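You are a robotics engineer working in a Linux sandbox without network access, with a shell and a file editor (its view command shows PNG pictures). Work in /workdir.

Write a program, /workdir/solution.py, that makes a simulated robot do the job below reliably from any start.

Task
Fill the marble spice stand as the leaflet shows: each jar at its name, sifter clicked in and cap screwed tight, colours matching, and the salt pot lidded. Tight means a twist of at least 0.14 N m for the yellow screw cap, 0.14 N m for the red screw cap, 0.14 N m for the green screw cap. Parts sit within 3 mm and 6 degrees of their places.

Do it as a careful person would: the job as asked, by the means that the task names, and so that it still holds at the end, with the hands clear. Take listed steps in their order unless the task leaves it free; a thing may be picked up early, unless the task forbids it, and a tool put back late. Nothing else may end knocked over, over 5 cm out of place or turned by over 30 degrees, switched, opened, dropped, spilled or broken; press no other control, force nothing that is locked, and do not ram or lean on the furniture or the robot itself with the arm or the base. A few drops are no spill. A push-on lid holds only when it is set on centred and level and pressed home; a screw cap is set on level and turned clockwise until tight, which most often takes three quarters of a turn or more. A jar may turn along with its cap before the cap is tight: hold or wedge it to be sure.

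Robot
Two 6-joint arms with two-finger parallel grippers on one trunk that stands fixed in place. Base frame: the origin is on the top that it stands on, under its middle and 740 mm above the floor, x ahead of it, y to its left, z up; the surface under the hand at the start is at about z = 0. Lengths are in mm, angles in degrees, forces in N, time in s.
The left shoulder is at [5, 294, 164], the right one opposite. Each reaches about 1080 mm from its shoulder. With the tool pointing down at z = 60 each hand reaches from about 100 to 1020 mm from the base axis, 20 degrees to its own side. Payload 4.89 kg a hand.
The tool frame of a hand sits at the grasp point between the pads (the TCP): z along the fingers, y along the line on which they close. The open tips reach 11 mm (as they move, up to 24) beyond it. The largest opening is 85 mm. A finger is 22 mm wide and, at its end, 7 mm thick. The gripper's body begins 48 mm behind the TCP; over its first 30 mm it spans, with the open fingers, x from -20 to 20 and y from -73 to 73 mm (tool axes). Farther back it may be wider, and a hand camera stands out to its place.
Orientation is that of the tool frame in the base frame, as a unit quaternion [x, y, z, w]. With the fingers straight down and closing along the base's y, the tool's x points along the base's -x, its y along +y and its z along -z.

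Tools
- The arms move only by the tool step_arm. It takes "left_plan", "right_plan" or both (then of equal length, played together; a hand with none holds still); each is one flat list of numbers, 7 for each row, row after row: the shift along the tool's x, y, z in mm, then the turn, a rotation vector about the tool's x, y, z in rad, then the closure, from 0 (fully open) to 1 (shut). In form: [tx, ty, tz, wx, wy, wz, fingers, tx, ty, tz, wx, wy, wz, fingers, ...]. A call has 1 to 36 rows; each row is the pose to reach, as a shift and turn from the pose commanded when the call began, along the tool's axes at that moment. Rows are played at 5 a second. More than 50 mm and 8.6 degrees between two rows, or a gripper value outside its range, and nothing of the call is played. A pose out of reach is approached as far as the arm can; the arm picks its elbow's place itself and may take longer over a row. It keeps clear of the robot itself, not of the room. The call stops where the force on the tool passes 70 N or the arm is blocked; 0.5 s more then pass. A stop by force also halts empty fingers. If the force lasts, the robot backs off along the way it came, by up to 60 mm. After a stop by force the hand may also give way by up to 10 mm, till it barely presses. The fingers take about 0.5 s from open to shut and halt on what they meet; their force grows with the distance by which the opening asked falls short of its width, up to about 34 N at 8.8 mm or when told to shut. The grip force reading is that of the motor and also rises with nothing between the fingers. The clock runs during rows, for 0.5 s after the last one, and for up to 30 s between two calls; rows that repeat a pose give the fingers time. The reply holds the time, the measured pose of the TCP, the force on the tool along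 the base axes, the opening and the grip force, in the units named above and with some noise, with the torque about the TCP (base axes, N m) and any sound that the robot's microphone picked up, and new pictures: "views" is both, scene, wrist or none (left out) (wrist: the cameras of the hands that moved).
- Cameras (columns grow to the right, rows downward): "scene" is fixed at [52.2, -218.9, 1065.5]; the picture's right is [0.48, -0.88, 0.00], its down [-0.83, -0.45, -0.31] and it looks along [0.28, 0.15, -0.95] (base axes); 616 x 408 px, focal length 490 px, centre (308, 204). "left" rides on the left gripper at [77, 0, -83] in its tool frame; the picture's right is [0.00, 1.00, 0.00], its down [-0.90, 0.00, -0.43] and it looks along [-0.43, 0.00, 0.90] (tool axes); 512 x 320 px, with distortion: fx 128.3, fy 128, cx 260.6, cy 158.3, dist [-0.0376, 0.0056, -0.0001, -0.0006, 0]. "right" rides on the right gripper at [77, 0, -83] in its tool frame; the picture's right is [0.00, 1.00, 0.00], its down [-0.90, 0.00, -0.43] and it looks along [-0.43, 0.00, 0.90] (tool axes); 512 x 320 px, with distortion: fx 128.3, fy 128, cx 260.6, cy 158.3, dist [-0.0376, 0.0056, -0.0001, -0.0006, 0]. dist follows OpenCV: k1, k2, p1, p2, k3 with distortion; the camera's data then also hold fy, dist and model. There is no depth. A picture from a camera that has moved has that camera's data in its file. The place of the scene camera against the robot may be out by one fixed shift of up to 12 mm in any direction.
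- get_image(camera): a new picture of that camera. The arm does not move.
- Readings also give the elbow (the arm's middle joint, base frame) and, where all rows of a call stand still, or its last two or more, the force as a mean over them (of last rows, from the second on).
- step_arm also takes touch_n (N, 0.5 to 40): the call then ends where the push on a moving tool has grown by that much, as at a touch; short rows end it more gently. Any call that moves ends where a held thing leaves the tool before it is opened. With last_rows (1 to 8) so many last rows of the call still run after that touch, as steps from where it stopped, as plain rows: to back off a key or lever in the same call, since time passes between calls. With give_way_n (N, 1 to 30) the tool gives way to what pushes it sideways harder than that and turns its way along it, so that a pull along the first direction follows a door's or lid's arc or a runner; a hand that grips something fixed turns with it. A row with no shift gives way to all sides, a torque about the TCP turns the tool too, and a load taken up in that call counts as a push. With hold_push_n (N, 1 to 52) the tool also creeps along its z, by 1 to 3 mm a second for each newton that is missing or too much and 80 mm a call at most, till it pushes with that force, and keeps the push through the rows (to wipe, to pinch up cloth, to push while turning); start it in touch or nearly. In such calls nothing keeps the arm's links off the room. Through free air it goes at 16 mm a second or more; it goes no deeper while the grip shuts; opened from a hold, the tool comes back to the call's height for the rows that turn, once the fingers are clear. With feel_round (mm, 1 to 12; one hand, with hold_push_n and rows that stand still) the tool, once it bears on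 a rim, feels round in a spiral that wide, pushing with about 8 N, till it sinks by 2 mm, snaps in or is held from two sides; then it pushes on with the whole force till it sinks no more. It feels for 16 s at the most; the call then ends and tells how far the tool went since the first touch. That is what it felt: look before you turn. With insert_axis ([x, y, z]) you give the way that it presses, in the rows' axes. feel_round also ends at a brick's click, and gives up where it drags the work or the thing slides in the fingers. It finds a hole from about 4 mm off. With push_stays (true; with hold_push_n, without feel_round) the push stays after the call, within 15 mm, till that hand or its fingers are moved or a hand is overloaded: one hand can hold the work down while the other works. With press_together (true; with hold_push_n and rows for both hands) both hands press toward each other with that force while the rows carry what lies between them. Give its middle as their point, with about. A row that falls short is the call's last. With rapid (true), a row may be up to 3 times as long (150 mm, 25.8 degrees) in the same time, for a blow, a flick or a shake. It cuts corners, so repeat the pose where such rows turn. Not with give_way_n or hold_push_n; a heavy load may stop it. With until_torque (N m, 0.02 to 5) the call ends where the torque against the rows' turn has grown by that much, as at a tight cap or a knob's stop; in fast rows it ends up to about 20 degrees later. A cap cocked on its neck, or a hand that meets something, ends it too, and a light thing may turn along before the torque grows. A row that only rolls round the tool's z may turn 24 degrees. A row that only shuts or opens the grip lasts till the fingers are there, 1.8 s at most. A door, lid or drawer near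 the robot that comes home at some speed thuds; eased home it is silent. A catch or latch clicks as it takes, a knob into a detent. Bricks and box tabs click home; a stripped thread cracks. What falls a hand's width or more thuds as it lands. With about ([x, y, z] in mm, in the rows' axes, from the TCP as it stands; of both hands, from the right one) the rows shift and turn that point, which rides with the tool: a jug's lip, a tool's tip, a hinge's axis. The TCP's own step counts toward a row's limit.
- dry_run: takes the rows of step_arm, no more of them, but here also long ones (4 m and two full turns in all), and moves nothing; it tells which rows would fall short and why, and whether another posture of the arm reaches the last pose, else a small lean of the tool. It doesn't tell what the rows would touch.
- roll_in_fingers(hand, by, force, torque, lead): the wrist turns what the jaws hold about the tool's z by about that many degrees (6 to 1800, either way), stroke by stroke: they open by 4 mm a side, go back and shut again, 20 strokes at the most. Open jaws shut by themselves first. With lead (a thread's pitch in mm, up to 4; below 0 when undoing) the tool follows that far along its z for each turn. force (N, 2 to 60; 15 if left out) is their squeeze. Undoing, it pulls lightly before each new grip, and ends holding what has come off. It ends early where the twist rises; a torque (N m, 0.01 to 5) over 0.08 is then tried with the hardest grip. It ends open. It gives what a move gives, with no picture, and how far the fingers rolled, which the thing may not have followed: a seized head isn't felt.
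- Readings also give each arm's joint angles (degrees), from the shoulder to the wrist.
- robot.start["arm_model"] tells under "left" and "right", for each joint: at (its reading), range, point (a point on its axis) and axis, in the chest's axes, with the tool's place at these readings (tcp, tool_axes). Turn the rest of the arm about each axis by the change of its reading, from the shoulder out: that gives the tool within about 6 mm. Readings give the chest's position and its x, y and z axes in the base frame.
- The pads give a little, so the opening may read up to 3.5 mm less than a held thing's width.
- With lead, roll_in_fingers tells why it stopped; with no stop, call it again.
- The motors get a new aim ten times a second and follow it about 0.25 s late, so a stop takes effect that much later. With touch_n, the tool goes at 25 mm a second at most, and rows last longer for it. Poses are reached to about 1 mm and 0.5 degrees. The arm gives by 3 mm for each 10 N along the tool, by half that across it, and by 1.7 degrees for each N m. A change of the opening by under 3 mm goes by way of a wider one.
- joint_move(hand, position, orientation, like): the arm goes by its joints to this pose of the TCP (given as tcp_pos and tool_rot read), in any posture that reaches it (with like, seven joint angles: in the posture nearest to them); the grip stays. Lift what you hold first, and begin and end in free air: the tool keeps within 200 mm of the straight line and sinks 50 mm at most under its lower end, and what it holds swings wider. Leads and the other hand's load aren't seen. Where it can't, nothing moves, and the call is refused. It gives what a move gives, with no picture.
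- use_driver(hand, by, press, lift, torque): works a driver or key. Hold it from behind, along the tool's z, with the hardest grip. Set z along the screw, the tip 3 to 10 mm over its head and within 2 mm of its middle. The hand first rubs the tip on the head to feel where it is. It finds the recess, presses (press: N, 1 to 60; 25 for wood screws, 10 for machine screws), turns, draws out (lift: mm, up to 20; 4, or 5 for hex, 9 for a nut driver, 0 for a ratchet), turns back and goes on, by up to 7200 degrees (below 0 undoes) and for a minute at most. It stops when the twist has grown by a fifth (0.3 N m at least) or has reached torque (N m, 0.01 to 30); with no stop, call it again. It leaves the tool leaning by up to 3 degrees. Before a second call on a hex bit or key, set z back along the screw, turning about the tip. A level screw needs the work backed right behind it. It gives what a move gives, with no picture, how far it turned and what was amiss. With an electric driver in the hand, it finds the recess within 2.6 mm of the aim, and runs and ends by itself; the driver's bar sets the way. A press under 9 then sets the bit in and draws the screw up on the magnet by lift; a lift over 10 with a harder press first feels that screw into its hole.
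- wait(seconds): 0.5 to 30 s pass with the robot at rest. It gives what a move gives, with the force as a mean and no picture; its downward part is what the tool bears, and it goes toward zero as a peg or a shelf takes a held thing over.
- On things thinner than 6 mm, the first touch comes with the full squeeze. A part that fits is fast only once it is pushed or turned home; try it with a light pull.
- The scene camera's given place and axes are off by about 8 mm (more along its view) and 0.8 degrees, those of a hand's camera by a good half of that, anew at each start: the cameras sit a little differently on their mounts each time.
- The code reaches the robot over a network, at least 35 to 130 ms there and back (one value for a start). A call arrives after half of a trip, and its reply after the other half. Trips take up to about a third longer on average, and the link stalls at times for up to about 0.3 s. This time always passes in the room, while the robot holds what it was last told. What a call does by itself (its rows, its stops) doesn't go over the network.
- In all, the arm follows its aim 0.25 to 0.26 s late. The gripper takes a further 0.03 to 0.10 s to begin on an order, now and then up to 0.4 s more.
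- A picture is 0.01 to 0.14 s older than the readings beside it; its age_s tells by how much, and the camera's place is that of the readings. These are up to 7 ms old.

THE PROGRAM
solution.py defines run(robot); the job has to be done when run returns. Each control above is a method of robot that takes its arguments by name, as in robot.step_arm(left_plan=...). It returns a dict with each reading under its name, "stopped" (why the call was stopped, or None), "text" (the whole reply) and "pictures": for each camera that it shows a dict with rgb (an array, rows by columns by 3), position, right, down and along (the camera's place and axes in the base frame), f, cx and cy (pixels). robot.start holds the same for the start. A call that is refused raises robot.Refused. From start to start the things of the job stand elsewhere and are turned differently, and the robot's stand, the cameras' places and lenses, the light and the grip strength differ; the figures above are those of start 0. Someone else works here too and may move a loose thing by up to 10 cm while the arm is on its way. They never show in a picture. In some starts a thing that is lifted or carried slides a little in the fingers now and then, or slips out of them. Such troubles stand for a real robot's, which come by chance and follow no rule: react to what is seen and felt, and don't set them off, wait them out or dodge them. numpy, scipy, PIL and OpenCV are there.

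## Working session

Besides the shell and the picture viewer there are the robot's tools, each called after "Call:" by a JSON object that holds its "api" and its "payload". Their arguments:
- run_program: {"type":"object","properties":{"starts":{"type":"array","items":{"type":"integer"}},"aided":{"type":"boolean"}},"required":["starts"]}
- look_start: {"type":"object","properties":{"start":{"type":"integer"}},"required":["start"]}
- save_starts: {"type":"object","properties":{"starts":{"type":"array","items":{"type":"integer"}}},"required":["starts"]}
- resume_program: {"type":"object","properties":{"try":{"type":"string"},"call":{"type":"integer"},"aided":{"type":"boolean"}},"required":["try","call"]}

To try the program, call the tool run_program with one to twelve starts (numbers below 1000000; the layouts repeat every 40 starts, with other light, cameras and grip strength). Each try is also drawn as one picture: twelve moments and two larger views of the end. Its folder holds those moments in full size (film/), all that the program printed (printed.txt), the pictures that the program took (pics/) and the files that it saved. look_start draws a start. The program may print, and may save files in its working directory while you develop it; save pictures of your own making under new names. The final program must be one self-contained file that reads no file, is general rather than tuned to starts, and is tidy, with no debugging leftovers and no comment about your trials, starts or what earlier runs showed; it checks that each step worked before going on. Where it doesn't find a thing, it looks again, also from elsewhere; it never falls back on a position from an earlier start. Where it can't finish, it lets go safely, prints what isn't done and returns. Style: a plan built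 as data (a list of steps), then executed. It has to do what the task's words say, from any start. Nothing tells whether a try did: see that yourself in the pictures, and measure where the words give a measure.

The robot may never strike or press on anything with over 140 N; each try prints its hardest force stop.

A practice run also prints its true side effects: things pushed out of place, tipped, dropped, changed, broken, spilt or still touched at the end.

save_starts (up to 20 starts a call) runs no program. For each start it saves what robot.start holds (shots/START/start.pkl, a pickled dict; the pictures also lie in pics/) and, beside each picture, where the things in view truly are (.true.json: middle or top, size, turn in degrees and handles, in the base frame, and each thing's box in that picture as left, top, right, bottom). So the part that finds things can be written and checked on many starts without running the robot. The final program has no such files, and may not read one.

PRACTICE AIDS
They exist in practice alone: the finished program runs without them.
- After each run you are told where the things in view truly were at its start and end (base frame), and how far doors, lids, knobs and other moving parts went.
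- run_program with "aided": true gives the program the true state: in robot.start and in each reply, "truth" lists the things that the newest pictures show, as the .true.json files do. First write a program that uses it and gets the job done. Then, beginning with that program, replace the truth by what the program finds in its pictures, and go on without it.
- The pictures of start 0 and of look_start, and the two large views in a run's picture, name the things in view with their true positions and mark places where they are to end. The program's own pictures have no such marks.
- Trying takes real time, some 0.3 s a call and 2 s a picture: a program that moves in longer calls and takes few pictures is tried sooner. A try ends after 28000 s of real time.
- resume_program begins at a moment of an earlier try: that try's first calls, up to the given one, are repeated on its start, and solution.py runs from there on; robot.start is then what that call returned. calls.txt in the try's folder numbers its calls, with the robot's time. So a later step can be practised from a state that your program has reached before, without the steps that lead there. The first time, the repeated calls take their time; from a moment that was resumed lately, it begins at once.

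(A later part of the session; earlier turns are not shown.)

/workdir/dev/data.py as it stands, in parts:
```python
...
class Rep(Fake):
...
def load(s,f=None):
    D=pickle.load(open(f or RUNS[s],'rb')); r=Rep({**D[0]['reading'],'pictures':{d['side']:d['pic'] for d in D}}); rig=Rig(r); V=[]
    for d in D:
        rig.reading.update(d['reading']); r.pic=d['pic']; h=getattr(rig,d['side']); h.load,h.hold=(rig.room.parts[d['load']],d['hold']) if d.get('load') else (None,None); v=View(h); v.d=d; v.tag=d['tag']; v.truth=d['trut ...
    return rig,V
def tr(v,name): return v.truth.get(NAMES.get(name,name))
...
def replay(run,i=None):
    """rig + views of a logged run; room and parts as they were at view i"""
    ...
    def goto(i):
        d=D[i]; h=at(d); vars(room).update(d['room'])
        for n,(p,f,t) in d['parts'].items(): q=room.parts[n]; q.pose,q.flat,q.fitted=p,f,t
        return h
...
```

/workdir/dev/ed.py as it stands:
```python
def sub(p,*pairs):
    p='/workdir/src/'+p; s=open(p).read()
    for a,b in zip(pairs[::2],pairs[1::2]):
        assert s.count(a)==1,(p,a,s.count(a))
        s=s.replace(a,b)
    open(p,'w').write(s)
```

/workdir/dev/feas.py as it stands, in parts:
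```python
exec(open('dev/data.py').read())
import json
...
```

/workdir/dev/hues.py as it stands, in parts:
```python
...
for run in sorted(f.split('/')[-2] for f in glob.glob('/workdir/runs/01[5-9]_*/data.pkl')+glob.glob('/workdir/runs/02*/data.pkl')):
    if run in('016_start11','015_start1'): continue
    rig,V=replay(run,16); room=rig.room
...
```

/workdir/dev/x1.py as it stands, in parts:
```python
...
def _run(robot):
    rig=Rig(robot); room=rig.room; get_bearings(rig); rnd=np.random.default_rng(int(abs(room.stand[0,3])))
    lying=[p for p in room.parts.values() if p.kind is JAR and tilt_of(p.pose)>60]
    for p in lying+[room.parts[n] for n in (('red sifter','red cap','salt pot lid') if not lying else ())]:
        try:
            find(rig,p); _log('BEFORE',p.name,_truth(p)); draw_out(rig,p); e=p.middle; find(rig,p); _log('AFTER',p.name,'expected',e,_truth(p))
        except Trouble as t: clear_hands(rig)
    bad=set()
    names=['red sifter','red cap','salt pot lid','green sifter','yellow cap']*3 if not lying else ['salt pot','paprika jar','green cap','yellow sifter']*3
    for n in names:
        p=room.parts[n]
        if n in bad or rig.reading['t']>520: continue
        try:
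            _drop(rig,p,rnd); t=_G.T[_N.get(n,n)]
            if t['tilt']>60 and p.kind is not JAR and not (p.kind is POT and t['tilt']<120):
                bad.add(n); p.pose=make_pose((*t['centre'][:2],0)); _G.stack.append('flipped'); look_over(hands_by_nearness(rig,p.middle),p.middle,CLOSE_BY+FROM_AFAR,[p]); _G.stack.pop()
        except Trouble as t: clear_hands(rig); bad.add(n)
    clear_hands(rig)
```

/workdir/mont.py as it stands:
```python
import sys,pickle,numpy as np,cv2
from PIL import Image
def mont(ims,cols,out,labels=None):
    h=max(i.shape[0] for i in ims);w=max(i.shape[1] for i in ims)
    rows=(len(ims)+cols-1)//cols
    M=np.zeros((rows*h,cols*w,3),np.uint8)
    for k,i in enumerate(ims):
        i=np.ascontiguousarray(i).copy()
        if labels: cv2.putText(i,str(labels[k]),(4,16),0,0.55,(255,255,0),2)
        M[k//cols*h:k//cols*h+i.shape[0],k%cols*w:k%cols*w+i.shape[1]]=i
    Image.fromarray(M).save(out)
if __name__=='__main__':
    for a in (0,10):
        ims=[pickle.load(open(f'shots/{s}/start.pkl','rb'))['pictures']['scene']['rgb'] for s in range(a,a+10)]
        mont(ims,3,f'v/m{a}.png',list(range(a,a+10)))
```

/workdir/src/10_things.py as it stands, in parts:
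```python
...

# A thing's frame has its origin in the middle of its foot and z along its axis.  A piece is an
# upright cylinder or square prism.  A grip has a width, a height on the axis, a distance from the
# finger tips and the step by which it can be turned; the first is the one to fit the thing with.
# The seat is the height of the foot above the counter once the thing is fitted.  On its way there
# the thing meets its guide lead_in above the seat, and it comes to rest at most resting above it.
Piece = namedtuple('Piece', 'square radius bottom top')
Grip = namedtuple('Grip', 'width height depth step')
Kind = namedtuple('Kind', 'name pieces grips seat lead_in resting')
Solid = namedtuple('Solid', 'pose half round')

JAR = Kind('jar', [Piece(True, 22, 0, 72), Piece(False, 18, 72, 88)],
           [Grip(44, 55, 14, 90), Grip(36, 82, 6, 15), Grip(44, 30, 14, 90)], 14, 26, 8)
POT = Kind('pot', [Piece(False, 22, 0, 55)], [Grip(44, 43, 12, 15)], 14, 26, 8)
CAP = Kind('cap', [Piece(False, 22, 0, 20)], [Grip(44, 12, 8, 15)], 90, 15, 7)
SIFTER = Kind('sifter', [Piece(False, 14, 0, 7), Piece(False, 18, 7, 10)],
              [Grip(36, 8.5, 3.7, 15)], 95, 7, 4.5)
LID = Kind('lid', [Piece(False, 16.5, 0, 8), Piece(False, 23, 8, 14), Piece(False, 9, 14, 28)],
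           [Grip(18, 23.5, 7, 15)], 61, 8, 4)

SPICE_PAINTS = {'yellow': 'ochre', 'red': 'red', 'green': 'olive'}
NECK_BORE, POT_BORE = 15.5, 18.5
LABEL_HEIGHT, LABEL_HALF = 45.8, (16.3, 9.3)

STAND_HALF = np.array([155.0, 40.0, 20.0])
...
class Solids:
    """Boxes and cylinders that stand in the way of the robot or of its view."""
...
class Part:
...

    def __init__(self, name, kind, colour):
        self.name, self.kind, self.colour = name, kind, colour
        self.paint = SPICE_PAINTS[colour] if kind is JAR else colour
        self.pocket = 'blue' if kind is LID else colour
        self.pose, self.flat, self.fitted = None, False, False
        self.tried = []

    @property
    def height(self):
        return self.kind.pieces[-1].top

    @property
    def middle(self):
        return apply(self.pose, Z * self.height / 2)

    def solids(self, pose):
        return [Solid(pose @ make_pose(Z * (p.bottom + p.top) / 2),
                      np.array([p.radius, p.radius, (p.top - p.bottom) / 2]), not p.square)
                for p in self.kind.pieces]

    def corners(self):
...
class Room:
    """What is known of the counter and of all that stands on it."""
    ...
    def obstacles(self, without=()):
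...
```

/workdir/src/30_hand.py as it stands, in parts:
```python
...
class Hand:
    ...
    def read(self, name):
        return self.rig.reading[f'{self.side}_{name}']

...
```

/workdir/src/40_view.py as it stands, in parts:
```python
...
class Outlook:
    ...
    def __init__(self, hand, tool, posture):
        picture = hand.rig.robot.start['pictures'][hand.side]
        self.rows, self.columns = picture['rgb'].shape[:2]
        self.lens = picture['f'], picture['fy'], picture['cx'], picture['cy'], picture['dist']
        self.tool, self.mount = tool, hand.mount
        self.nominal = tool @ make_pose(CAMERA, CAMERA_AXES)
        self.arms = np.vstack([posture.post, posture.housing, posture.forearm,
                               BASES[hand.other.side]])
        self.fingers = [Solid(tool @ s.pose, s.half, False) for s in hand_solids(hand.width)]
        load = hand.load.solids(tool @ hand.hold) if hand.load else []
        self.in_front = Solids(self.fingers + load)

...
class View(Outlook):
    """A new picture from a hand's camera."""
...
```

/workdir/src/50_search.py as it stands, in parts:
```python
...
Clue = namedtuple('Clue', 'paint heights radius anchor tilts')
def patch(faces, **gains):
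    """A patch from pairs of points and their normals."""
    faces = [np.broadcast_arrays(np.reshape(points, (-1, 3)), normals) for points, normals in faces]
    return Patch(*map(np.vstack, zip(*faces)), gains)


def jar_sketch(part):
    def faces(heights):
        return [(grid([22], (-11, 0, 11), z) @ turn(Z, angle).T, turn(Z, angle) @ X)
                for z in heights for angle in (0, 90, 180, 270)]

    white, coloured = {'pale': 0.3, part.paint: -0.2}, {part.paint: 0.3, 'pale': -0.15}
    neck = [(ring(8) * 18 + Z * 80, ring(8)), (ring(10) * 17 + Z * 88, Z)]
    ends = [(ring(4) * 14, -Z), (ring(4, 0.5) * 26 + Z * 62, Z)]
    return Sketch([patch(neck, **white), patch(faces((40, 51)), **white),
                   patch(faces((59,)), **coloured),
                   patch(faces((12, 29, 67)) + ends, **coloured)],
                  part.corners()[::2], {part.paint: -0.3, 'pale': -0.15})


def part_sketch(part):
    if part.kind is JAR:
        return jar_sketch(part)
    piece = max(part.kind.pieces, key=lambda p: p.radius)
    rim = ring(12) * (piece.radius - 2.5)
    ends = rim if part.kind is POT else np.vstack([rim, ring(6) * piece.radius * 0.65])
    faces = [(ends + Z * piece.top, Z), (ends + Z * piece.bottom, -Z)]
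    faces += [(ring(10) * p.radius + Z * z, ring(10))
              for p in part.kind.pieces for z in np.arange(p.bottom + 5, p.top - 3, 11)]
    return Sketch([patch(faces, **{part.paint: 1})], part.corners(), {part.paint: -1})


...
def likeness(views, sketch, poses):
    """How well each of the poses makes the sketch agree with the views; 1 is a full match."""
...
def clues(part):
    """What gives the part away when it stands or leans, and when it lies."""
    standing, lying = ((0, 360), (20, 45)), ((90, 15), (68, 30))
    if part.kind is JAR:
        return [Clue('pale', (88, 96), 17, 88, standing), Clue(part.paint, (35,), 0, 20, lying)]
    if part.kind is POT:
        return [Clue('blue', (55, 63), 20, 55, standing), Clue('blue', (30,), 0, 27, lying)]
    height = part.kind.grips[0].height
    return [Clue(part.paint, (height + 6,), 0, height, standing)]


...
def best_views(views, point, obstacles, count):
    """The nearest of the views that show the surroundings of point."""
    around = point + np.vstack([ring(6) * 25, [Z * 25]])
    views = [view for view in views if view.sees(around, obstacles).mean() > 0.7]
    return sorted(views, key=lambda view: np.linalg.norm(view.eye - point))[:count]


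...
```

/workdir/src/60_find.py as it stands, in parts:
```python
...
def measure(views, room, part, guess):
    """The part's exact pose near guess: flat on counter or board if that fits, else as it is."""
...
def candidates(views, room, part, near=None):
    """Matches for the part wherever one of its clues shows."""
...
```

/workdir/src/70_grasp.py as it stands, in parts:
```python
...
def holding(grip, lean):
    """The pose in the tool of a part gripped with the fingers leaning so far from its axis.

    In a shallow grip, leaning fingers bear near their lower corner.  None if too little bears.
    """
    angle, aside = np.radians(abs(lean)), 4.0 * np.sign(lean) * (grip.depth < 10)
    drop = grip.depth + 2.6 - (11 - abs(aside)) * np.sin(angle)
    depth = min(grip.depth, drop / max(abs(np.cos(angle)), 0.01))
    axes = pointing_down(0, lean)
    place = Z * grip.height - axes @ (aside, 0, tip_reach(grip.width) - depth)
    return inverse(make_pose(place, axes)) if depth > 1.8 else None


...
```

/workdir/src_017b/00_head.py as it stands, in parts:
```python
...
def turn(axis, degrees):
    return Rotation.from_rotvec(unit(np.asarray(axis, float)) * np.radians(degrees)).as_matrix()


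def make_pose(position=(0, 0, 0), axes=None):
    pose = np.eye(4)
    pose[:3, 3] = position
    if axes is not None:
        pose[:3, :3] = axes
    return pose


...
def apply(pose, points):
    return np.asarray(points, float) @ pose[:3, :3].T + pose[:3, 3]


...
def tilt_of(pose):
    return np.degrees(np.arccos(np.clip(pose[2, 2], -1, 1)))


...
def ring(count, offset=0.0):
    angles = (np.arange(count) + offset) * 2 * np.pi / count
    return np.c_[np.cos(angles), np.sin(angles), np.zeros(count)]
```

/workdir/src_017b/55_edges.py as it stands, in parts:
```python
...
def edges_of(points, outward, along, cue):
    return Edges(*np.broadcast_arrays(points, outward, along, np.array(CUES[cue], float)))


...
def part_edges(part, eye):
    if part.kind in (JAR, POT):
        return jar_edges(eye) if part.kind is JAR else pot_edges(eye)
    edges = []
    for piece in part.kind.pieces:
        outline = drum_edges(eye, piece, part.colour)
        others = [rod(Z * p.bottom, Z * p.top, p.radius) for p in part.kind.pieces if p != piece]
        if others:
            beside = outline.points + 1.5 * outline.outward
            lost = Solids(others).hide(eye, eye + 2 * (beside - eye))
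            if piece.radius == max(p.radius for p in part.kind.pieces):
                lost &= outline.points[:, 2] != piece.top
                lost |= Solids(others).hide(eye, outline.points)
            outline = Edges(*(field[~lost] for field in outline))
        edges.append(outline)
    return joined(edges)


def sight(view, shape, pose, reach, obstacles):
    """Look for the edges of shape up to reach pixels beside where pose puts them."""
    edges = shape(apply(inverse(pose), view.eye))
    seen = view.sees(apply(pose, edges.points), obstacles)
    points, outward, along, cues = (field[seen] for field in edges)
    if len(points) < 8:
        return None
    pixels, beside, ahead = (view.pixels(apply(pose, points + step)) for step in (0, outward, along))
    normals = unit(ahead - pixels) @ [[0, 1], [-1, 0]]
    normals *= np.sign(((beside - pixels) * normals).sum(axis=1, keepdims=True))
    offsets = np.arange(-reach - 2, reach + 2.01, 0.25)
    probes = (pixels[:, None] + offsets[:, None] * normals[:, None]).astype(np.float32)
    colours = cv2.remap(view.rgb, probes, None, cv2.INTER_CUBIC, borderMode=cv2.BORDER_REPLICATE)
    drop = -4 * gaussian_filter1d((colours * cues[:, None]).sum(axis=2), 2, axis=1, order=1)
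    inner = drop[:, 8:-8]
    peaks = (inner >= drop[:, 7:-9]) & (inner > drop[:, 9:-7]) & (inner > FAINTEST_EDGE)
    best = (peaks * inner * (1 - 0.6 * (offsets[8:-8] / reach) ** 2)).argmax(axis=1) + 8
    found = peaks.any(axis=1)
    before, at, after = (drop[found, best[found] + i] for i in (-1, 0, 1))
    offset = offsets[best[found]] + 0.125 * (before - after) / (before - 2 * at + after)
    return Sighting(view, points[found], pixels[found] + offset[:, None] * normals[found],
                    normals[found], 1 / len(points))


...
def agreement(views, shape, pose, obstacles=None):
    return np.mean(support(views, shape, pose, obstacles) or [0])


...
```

View /workdir/v/a.png

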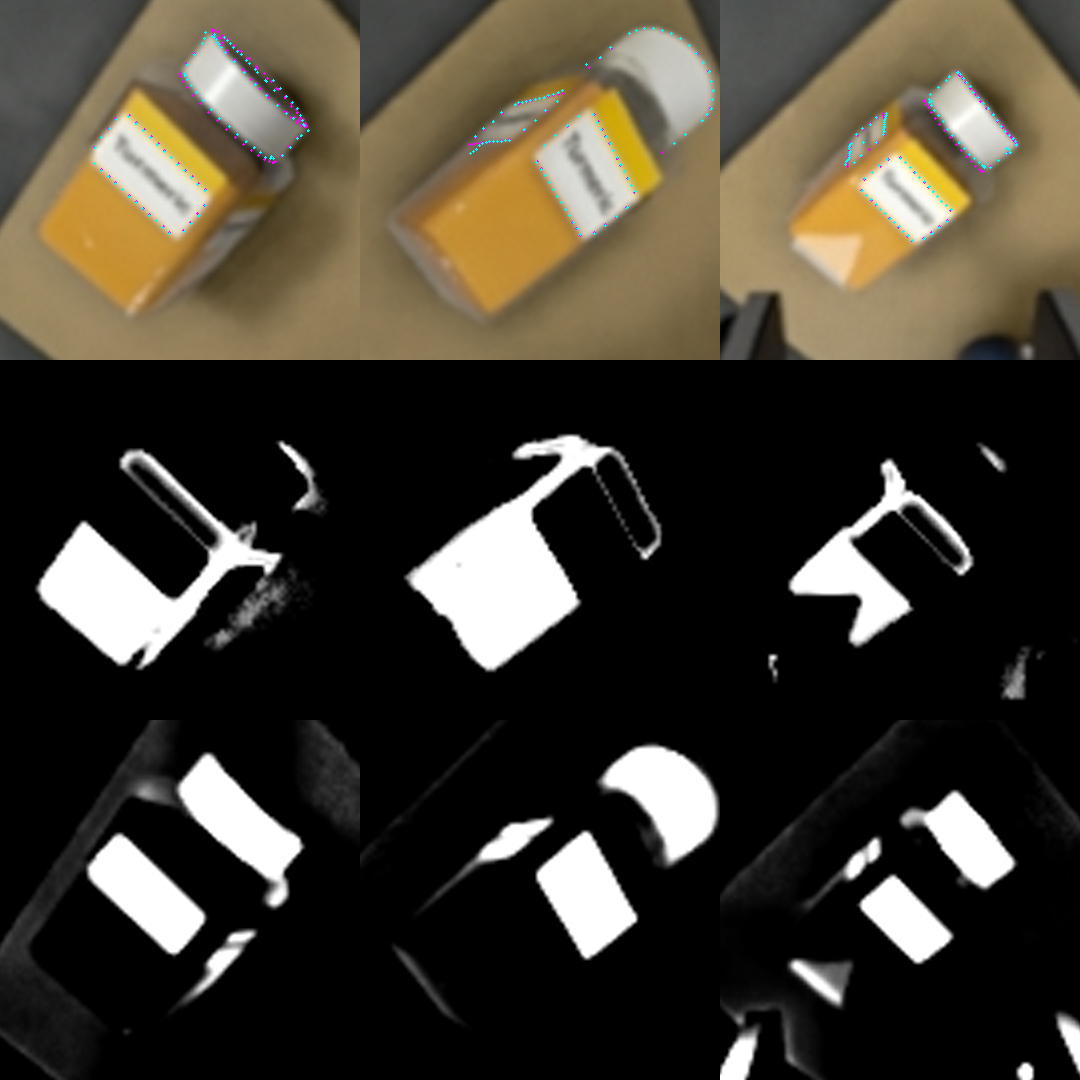

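```bash
cd /workdir && cat > dev/jars.py <<'E'
# likeness of the three jar sketches at each jar's fitted pose
exec(open('dev/data.py').read())
import collections
if not os.path.exists('/tmp/jarviews.pkl'):
  O=sum((pickle.load(open(f'/tmp/a{h}.pkl','rb')) for h in (0,1)),[]); J=[]
  for run in sorted({o['run'] for o in O}):
    rig,V=replay(run); W=[v for v in V if v.tag.startswith('get_bearings')][-16:]
    for o in O:
        if o['run']==run and o['chosen'] and 'jar' in o['name'] and np.linalg.norm(o['err'])<4:
            rig.goto(o['i'] or 16); p=rig.room.parts[o['name']]
            views=V[o['i']:o['i']+3] if o['kind']=='inspect' else best_views(W,apply(o['pose'],Z*44),rig.room.obstacles([p]),5)
            for v in views: v.rgb=v.rgb.astype(np.uint8); v.d=None
            J.append((run,o['kind'],o['i'],o['name'],o['pose'],[dict(vars(v),arms=v.arms,in_front=vars(v.in_front),fingers=None) for v in views]))
  pickle.dump(J,open('/tmp/jarviews.pkl','wb'))
J=pickle.load(open('/tmp/jarviews.pkl','rb')); room=Room(); jars=[p for p in room.parts.values() if p.kind is JAR]; S=collections.defaultdict(list)
for run,kind,i,n,pose,vs in J:
    views=[]
    for d in vs:
        v=View.__new__(View); vars(v).update(d); v.rgb=v.rgb.astype(np.float32); v.layers={}; vars(v).pop('hsv',None); s=Solids.__new__(Solids); vars(s).update(d['in_front']); v.in_front=s; views.append(v)
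    L={p.name:likeness(views,part_sketch(p),pose[None])[0] for p in jars}; own=L.pop(n)
    S[n,tilt_of(pose)>45].append((own,own-max(L.values()),run[4:]+f'v{i}'))
for k,a in sorted(S.items()):
    A=np.array([x[:2] for x in a]); print(k,len(a),'own',np.percentile(A[:,0],[0,10,50]),'margin',np.percentile(A[:,1],[0,10,50]),min(a,key=lambda x:x[1])[2])
E
rm -f /tmp/jarviews.pkl; python3 dev/jars.py; python3 - <<'E'
exec(open('dev/ed.py').read())
sub('50_search.py','''                   patch(faces((59,)), **coloured),
''','''                   patch(faces((59,)), **{part.colour: 0.3, 'pale': -0.15}),
''')
E
echo; python3 dev/jars.py
```

```text
('paprika jar', np.False_) 43 own [0.84 0.88 0.95] margin [0.36 0.4  0.44] start21v0
('paprika jar', np.True_) 17 own [0.98 0.98 1.  ] margin [0.46 0.46 0.47] start26v23
('parsley jar', np.False_) 55 own [0.6  0.66 0.71] margin [0.09 0.14 0.21] start10v33
('parsley jar', np.True_) 7 own [0.64 0.65 0.67] margin [0.13 0.13 0.16] start21v38
('turmeric jar', np.False_) 48 own [0.74 0.75 0.81] margin [0.01 0.09 0.27] start2v0
('turmeric jar', np.True_) 5 own [0.5  0.59 0.77] margin [0.03 0.03 0.16] start35v16

('paprika jar', np.False_) 43 own [0.84 0.88 0.95] margin [0.36 0.4  0.44] start21v0
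('paprika jar', np.True_) 17 own [0.98 0.98 1.  ] margin [0.46 0.46 0.47] start26v23
('parsley jar', np.False_) 55 own [0.75 0.8  0.9 ] margin [0.28 0.32 0.38] start13v0
('parsley jar', np.True_) 7 own [0.91 0.92 0.94] margin [0.41 0.41 0.43] start21v38
('turmeric jar', np.False_) 48 own [0.65 0.8  0.9 ] margin [0.19 0.31 0.39] start16v16
('turmeric jar', np.True_) 5 own [0.34 0.58 0.96] margin [0.07 0.21 0.43] start35v21
```

```bash
cd /workdir && python3 - <<'E'
exec(open('dev/ed.py').read())
s=open('src/10_things.py').read()
a=s.index("# A thing's frame"); b=s.index("SPICE_PAINTS")
s=s[:a]+'''# A thing's frame has its origin in the middle of its foot and z along its axis.  A piece is an
# upright cylinder or square prism.  A grip has a width, a height on the axis, a depth from the
# finger tips, a shift toward the pads' lower corner when they lean, and the step by which it can
# be turned; the first is the one to fit the thing with.  The seat is the height of the foot above
# the counter once the thing is fitted.  On its way there the thing meets its guide lead_in above
# the seat, and it comes to rest at most resting above it.
Piece = namedtuple('Piece', 'square radius bottom top')
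Grip = namedtuple('Grip', 'width height depth aside step')
Kind = namedtuple('Kind', 'name pieces grips seat lead_in resting')
Solid = namedtuple('Solid', 'pose half round')

JAR = Kind('jar', [Piece(True, 22, 0, 72), Piece(False, 18, 72, 88)],
           [Grip(44, 55, 14, 0, 90), Grip(36, 82, 6, 4, 15), Grip(44, 30, 14, 0, 90)], 14, 26, 8)
POT = Kind('pot', [Piece(False, 22, 0, 55)], [Grip(44, 43, 12, 0, 15)], 14, 26, 8)
CAP = Kind('cap', [Piece(False, 22, 0, 20)], [Grip(44, 12, 8, 4, 15)], 90, 15, 7)
SIFTER = Kind('sifter', [Piece(False, 14, 0, 7), Piece(False, 18, 7, 10)],
              [Grip(36, 8.5, 3.7, 4, 15)], 95, 7, 4.5)
LID = Kind('lid', [Piece(False, 16.5, 0, 8), Piece(False, 23, 8, 14), Piece(False, 9, 14, 28)],
           [Grip(18, 23.5, 7, 4, 15)], 61, 8, 4)
UPSIDE_DOWN_GRIPS = {'cap': Grip(44, 8, 8, -4, 15), 'sifter': Grip(28, 1.5, 2.1, -7, 15),
                     'lid': Grip(46, 11, 6, -4, 15)}

'''+s[b:]
open('src/10_things.py','w').write(s)
sub('10_things.py','NECK_BORE, POT_BORE = 15.5, 18.5','NECK_BORE, POT_BORE, CAP_BORE = 15.5, 18.5, 18.5',
'''    @property
    def middle(self):''','''    @property
    def widest(self):
        return max(self.kind.pieces, key=lambda piece: piece.radius)

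    @property
    def middle(self):''')
sub('50_search.py','''    piece = max(part.kind.pieces, key=lambda p: p.radius)
    rim''','''    piece = part.widest
    rim''',
'''    return [Clue(part.paint, (height + 6,), 0, height, standing)]
''','''    may_lie = part.tried and part.kind is not SIFTER
    return [Clue(part.paint, (height + 6,), 0, height, standing + (lying if may_lie else ()))]
''')
sub('55_edges.py','''            if piece.radius == max(p.radius for p in part.kind.pieces):''','''            if piece == part.widest:''',
'''def sight(view,''','''def underside_edges(part, eye):
    """The rim of a cap's hollow, or of the plug of a sifter or lid."""
    radius, side = (CAP_BORE, -1) if part.kind is CAP else (part.kind.pieces[0].radius, 1)
    return edges_of(ring(30) * radius, ring(30) * side, np.cross(Z, ring(30)), 'light')


def sight(view,''')
sub('70_grasp.py','''    angle, aside = np.radians(abs(lean)), 4.0 * np.sign(lean) * (grip.depth < 10)
''','''    angle, aside = np.radians(abs(lean)), grip.aside * np.sign(lean)
''')
E
sed -i 's/h.grip=d\[.grip.\] and Grip(\*d\[.grip.\])/h.grip=d["grip"] and (Grip(*d["grip"]) if len(d["grip"])==5 else Grip(*d["grip"][:3],4*(d["grip"][2]<10),d["grip"][3]))/' dev/data.py; grep -n "h.grip" dev/data.py | cut -c1-80
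cat > dev/under.py <<'E'
exec(open('dev/data.py').read())
import collections
def flip(p): return make_pose(Z*(p.widest.bottom+p.widest.top),turn(X,180))
def under(views,room,p,pose):
    pose=pose@flip(p); ob=room.obstacles([p])
    a=agreement(views,partial(underside_edges,p),pose,ob)
    return a,pose
for run,i,n in (('018_start83',73,'yellow cap'),('018_start119',39,'green cap'),('018_start119',64,'yellow sifter')):
    rig,V=replay(run,i); room=rig.room; p=room.parts[n]; views=V[i:i+3]; t=tr(V[i],n); p.tried=[1]
    ms=candidates(views,room,p,np.array(t['centre']))
    for m in ms:
        a,pose=under(views,room,p,m.pose); m2=measure(views,room,p,pose)
        print(n,f'score {m.score:.2f} flat {m.flat} tilt {tilt_of(m.pose):.0f}',apply(m.pose,Z*p.height/2)-t['centre'],f'under {a:.2f} -> score {m2.score:.2f} tilt {tilt_of(m2.pose):.0f}',apply(m2.pose,Z*p.height/2)-t['centre'],round(agreement(views,partial(underside_edges,p),m2.pose),2))
    print('  afar',[(round(m.score,2),(apply(m.pose,Z*p.height/2)-t['centre']).round()) for m in candidates(V[i+3:i+4]+V[i+2:i+3],room,p)])
O=sum((pickle.load(open(f'/tmp/a{h}.pkl','rb')) for h in (0,1)),[]); S=collections.defaultdict(list)
for run in sorted({o['run'] for o in O})[::int(sys.argv[1])]:
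    if run=='016_start1': continue
    rig,V=replay(run)
    for o in O:
        if o['run']==run and o['chosen'] and o['kind']=='inspect' and rig.room.parts[o['name']].kind.name in UPSIDE_DOWN_GRIPS:
            rig.goto(o['i']); p=rig.room.parts[o['name']]; views=V[o['i']:o['i']+3]; a,pose=under(views,rig.room,p,o['pose']); m2=measure(views,rig.room,p,pose)
            S[p.kind.name].append((a,agreement(views,partial(underside_edges,p),m2.pose),m2.score/o['score']))
for k,a in S.items(): print(k,len(a),np.percentile(a,[50,90,100],axis=0).T)
E
python3 dev/under.py 2
```

```text
39:        h.load,h.hold=(room.parts[d['load']],d['hold']) if d.get('load') else
yellow cap score 0.40 flat False tilt 63 [-0.79 -0.13  3.94] under 0.23 -> score 0.43 tilt 119 [ 0.32 -0.29  0.88] 0.26
  afar [(np.float64(0.85), array([ 0., -0.,  0.]))]
green cap score 0.68 flat True tilt 0 [0.11 0.06 0.  ] under 0.67 -> score 0.71 tilt 179 [0.24 0.01 0.46] 0.59
  afar [(np.float64(0.86), array([-0., -0.,  2.]))]
yellow sifter score 0.23 flat True tilt 0 [-4.51  0.92  8.  ] under 0.26 -> score 0.93 tilt 174 [ 0.02  0.73 -0.33] 0.76
  afar [(np.float64(0.66), array([-3.,  1., -0.]))]
sifter 59 [[0.26 0.31 0.39]
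 [0.3  0.34 0.38]
 [0.99 1.01 1.03]]
cap 41 [[0.12 0.57 0.72]
 [0.13 0.5  0.69]
 [0.96 1.02 1.03]]
lid 12 [[0.09 0.15 0.3 ]
 [0.02 0.09 0.29]
 [1.01 1.05 1.09]]
```

```bash
cd /workdir && wc -l src/*.py && cat src/00_head.py src/10_things.py
```

```text
   91 src/00_head.py
  212 src/10_things.py
  128 src/20_arm.py
  276 src/30_hand.py
  157 src/40_view.py
  206 src/50_search.py
  196 src/55_edges.py
  260 src/60_find.py
  278 src/70_grasp.py
  198 src/80_skills.py
   50 src/90_plan.py
 2052 total
"""Fill the marble spice stand: jars, sifters, screw caps, salt pot and lid.

Lengths are in mm and angles in degrees.  A pose is a 4 x 4 matrix.  The file holds, in this
order: geometry, the things of the job, the arms, the cameras, the skills and the plan.
"""
import copy
import itertools
from collections import namedtuple
from functools import cached_property, partial

import cv2
import numpy as np
from scipy.ndimage import gaussian_filter1d
from scipy.spatial.transform import Rotation

# ---------------------------------------------------------------------------------- geometry

X, Y, Z = np.eye(3)


class Trouble(Exception):
    """A step did not work out as expected."""


def unit(v):
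    return v / np.maximum(np.linalg.norm(v, axis=-1, keepdims=True), 1e-9)


def turn(axis, degrees):
    return Rotation.from_rotvec(unit(np.asarray(axis, float)) * np.radians(degrees)).as_matrix()


def make_pose(position=(0, 0, 0), axes=None):
    pose = np.eye(4)
    pose[:3, 3] = position
    if axes is not None:
        pose[:3, :3] = axes
    return pose


def small_pose(v):
    """The pose for a shift v[:3] and a rotation vector v[3:] in degrees."""
    return make_pose(v[:3], cv2.Rodrigues(np.radians(np.asarray(v[3:6], float)))[0])


def shifted(pose, shift):
    return make_pose(pose[:3, 3] + shift, pose[:3, :3])


def inverse(pose):
    return make_pose(-pose[:3, :3].T @ pose[:3, 3], pose[:3, :3].T)


def apply(pose, points):
    return np.asarray(points, float) @ pose[:3, :3].T + pose[:3, 3]


def difference(a, b):
    """Shift and rotation vector (degrees) from pose a to pose b, along the axes of a."""
    step = inverse(a) @ b
    return np.r_[step[:3, 3], np.degrees(Rotation.from_matrix(step[:3, :3]).as_rotvec())]


def heading(v):
    return np.degrees(np.arctan2(v[1], v[0]))


def wrapped(degrees, period=360):
    return (degrees + period / 2) % period - period / 2


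def tilt_of(pose):
    return np.degrees(np.arccos(np.clip(pose[2, 2], -1, 1)))


def level(pose):
    """The same pose with its z axis swung upright the shortest way."""
    swing = turn(np.cross(pose[:3, 2], Z) + 1e-9 * X, tilt_of(pose))
    return make_pose(pose[:3, 3], swing @ pose[:3, :3])


def pointing_down(yaw, pitch=0.0):
    """Tool axes with the camera behind the heading yaw and the fingers pitched toward it."""
    return turn(Z, yaw) @ turn(Y, -pitch) @ np.diag([-1.0, 1.0, -1.0])


def ring(count, offset=0.0):
    angles = (np.arange(count) + offset) * 2 * np.pi / count
    return np.c_[np.cos(angles), np.sin(angles), np.zeros(count)]


# ------------------------------------------------------------------------ the things of the job

# A thing's frame has its origin in the middle of its foot and z along its axis.  A piece is an
# upright cylinder or square prism.  A grip has a width, a height on the axis, a depth from the
# finger tips, a shift toward the pads' lower corner when they lean, and the step by which it can
# be turned; the first is the one to fit the thing with.  The seat is the height of the foot above
# the counter once the thing is fitted.  On its way there the thing meets its guide lead_in above
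# the seat, and it comes to rest at most resting above it.
Piece = namedtuple('Piece', 'square radius bottom top')
Grip = namedtuple('Grip', 'width height depth aside step')
Kind = namedtuple('Kind', 'name pieces grips seat lead_in resting')
Solid = namedtuple('Solid', 'pose half round')

JAR = Kind('jar', [Piece(True, 22, 0, 72), Piece(False, 18, 72, 88)],
           [Grip(44, 55, 14, 0, 90), Grip(36, 82, 6, 4, 15), Grip(44, 30, 14, 0, 90)], 14, 26, 8)
POT = Kind('pot', [Piece(False, 22, 0, 55)], [Grip(44, 43, 12, 0, 15)], 14, 26, 8)
CAP = Kind('cap', [Piece(False, 22, 0, 20)], [Grip(44, 12, 8, 4, 15)], 90, 15, 7)
SIFTER = Kind('sifter', [Piece(False, 14, 0, 7), Piece(False, 18, 7, 10)],
              [Grip(36, 8.5, 3.7, 4, 15)], 95, 7, 4.5)
LID = Kind('lid', [Piece(False, 16.5, 0, 8), Piece(False, 23, 8, 14), Piece(False, 9, 14, 28)],
           [Grip(18, 23.5, 7, 4, 15)], 61, 8, 4)
UPSIDE_DOWN_GRIPS = {'cap': Grip(44, 8, 8, -4, 15), 'sifter': Grip(28, 1.5, 2.1, -7, 15),
                     'lid': Grip(46, 11, 6, -4, 15)}

SPICE_PAINTS = {'yellow': 'ochre', 'red': 'red', 'green': 'olive'}
NECK_BORE, POT_BORE, CAP_BORE = 15.5, 18.5, 18.5
LABEL_HEIGHT, LABEL_HALF = 45.8, (16.3, 9.3)

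STAND_HALF = np.array([155.0, 40.0, 20.0])
STAND_TOP = 40.0
POCKETS = {'yellow': -112.5, 'red': -37.5, 'green': 37.5, 'blue': 112.5}
STRIP_Y, STRIP_HALF = -33.0, (21.9, 3.8)
BOARD_TOP = 8.0
BOARD_HALVES = {'left': np.array([110.0, 95.0, 0.0]), 'right': np.array([120.0, 110.0, 0.0])}
DISH_HALF = np.array([65.0, 102.0, 16.0])
LEAFLET_WIDTH, LEAFLET_LENGTH, LEAFLET_LEAN = 420.0, 297.0, 27.0


def box(low, high, frame=np.eye(4)):
    low, high = np.array(low, float), np.array(high, float)
    return Solid(frame @ make_pose((low + high) / 2), (high - low) / 2, False)


def rod(a, b, radius):
    a, b = np.array(a, float), np.array(b, float)
    along = unit(b - a)
    across = unit(np.cross(Y, along))
    axes = np.c_[across, np.cross(along, across), along]
    half = np.array([radius, radius, np.linalg.norm(b - a) / 2])
    return Solid(make_pose((a + b) / 2, axes), half, True)


class Solids:
    """Boxes and cylinders that stand in the way of the robot or of its view."""

    def __init__(self, solids):
        self.middles = np.array([s.pose[:3, 3] for s in solids])
        self.axes = np.array([s.pose[:3, :3] for s in solids])
        self.halves = np.array([s.half for s in solids])
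        self.round = np.array([s.round for s in solids])

    def gaps(self, balls):
        """How far each of the balls (rows of x, y, z, radius) stays from the nearest solid."""
        local = (balls[None, :, :3] - self.middles[:, None]) @ self.axes
        out = np.abs(local) - self.halves[:, None]
        radial = np.hypot(local[self.round, :, 0], local[self.round, :, 1])
        out[self.round, :, 0] = radial - self.halves[self.round, :1]
        out[self.round, :, 1] = -1e3
        distance = np.linalg.norm(np.maximum(out, 0), axis=2) + np.minimum(out.max(axis=2), 0)
        return distance.min(axis=0) - balls[:, 3]

    def hide(self, eye, points):
        """Whether the line of sight from eye to each of the points runs through a solid."""
        start = (eye - self.middles[:, None]) @ self.axes
        step = (points - eye) @ self.axes + 1e-9
        ends = (np.array([-1, 1])[:, None, None, None] * self.halves[:, None] - start) / step
        enter, leave = ends.min(axis=0).max(axis=2), ends.max(axis=0).min(axis=2)
        nearest = -(start * step)[..., :2].sum(axis=2) / (step[..., :2] ** 2).sum(axis=2)
        nearest = np.minimum(np.maximum(nearest, np.maximum(enter, 0)), np.minimum(leave, 1))
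        radial = np.linalg.norm((start + nearest[..., None] * step)[..., :2], axis=2)
        inside = ~self.round[:, None] | (radial < self.halves[:, :1])
        return ((np.maximum(enter, 0) < np.minimum(leave, 1)) & inside).any(axis=0)


class Part:
    """A loose part; pose is None as long as it is not found, and tried lists earlier grasps."""

    def __init__(self, name, kind, colour):
        self.name, self.kind, self.colour = name, kind, colour
        self.paint = SPICE_PAINTS[colour] if kind is JAR else colour
        self.pocket = 'blue' if kind is LID else colour
        self.pose, self.flat, self.fitted = None, False, False
        self.tried = []

    @property
    def height(self):
        return self.kind.pieces[-1].top

    @property
    def widest(self):
        return max(self.kind.pieces, key=lambda piece: piece.radius)

    @property
    def middle(self):
        return apply(self.pose, Z * self.height / 2)

    def solids(self, pose):
        return [Solid(pose @ make_pose(Z * (p.bottom + p.top) / 2),
                      np.array([p.radius, p.radius, (p.top - p.bottom) / 2]), not p.square)
                for p in self.kind.pieces]

    def corners(self):
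        """Points along the edges of the part, in its own frame."""
        points = []
        for piece in self.kind.pieces:
            outline = ring(16)
            if piece.square:
                outline /= np.abs(outline).max(axis=1, keepdims=True)
            points += [outline * piece.radius + Z * z for z in (piece.bottom, piece.top)]
        return np.vstack(points)

    def balls(self):
        corners = self.corners()[::2]
        return np.c_[corners, np.zeros(len(corners))]

    def lowest(self, pose):
        return apply(pose, self.corners())[:, 2].min()


class Room:
    """What is known of the counter and of all that stands on it."""

    def __init__(self):
        self.stand = None
        self.leaflet = None
        self.dish = None
        self.boards = {}
        self.touched = []
        self.left_wall = 580.0
        parts = [Part(f'{spice} jar', JAR, colour) for spice, colour in
                 (('turmeric', 'yellow'), ('paprika', 'red'), ('parsley', 'green'))]
        parts += [Part(f'{colour} {kind.name}', kind, colour)
                  for kind in (SIFTER, CAP) for colour in ('yellow', 'red', 'green')]
        parts += [Part('salt pot', POT, 'blue'), Part('salt pot lid', LID, 'brown')]
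        self.parts = {part.name: part for part in parts}
        self.play = {colour: np.eye(4) for colour in POCKETS}

    def seat(self, part):
        """The pose of the part when fitted, given how its jar or pot sits in the pocket."""
        place = make_pose((POCKETS[part.pocket], 0, part.kind.seat))
        return self.stand @ place @ self.play[part.pocket]

    def loose_parts(self):
        return [part for part in self.parts.values() if part.pose is not None and not part.fitted]

    def stack(self, part):
        """The parts that are fitted in the same pocket, from the bottom up."""
        return [p for p in self.parts.values() if p.fitted and p.pocket == part.pocket]

    def under(self, part):
        """The parts that this one lies on, if it lies on top of its jar or pot."""
        near = np.linalg.norm(part.pose[:3, 3] - self.seat(part)[:3, 3]) < 25
        return self.stack(part) if near else []

    def landing(self, part, pose):
        """Where the part would come to rest if it fell straight down from pose."""
        obstacles = self.obstacles([part])
        while part.lowest(pose) > 4 and obstacles.gaps(place_balls(pose, part.balls())).min() > 0:
            pose = shifted(pose, -2 * Z)
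        return pose

    def place_stand(self, pose):
        self.stand = pose
        for part in self.parts.values():
            if part.fitted:
                part.pose = self.seat(part)

    def beside_boards(self, points):
        """How far points lie outside the boards, seen from above; below zero on a board."""
        slabs = [Solid(pose, BOARD_HALVES[side] + Z * 1e3, False)
                 for side, pose in self.boards.items()]
        return Solids(slabs).gaps(np.c_[points, np.zeros(len(points))])

    def ground(self, points, margin=0.0):
        return np.where(self.beside_boards(points) < margin, BOARD_TOP, 0.0)

    def furniture(self):
        solids = [box((-400, self.left_wall, -50), (900, 1200, 1500)),
                  box((685, -1200, -50), (1200, 1200, 1500)),
                  rod((0, 0, 0), (0, 0, 90), 55),
                  box((-130, -26, 80), (75, 26, 108)),
                  rod((0, 0, 100), (-200, 0, 800), 20)]
        if self.leaflet is not None:
            half = LEAFLET_WIDTH / 2
            face = self.leaflet @ make_pose(axes=turn(Y, LEAFLET_LEAN))
            solids += [box((0, -half, 0), (30, half, LEAFLET_LENGTH), face),
                       box((0, -half, 0), (193, half, 6), self.leaflet),
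                       box((90, -half, 0), (193, half, 170), self.leaflet)]
        if self.dish is not None:
            solids.append(box(-DISH_HALF * [1, 1, 0], DISH_HALF * [1, 1, 2], self.dish))
        return solids + self.touched

    def obstacles(self, without=()):
        solids = self.furniture()
        if self.stand is not None and 'stand' not in without:
            solids.append(Solid(self.stand @ make_pose(Z * STAND_HALF[2]), STAND_HALF, False))
        for part in self.parts.values():
            if part.pose is not None and part not in without:
                solids += part.solids(part.pose)
        return Solids(solids)
```

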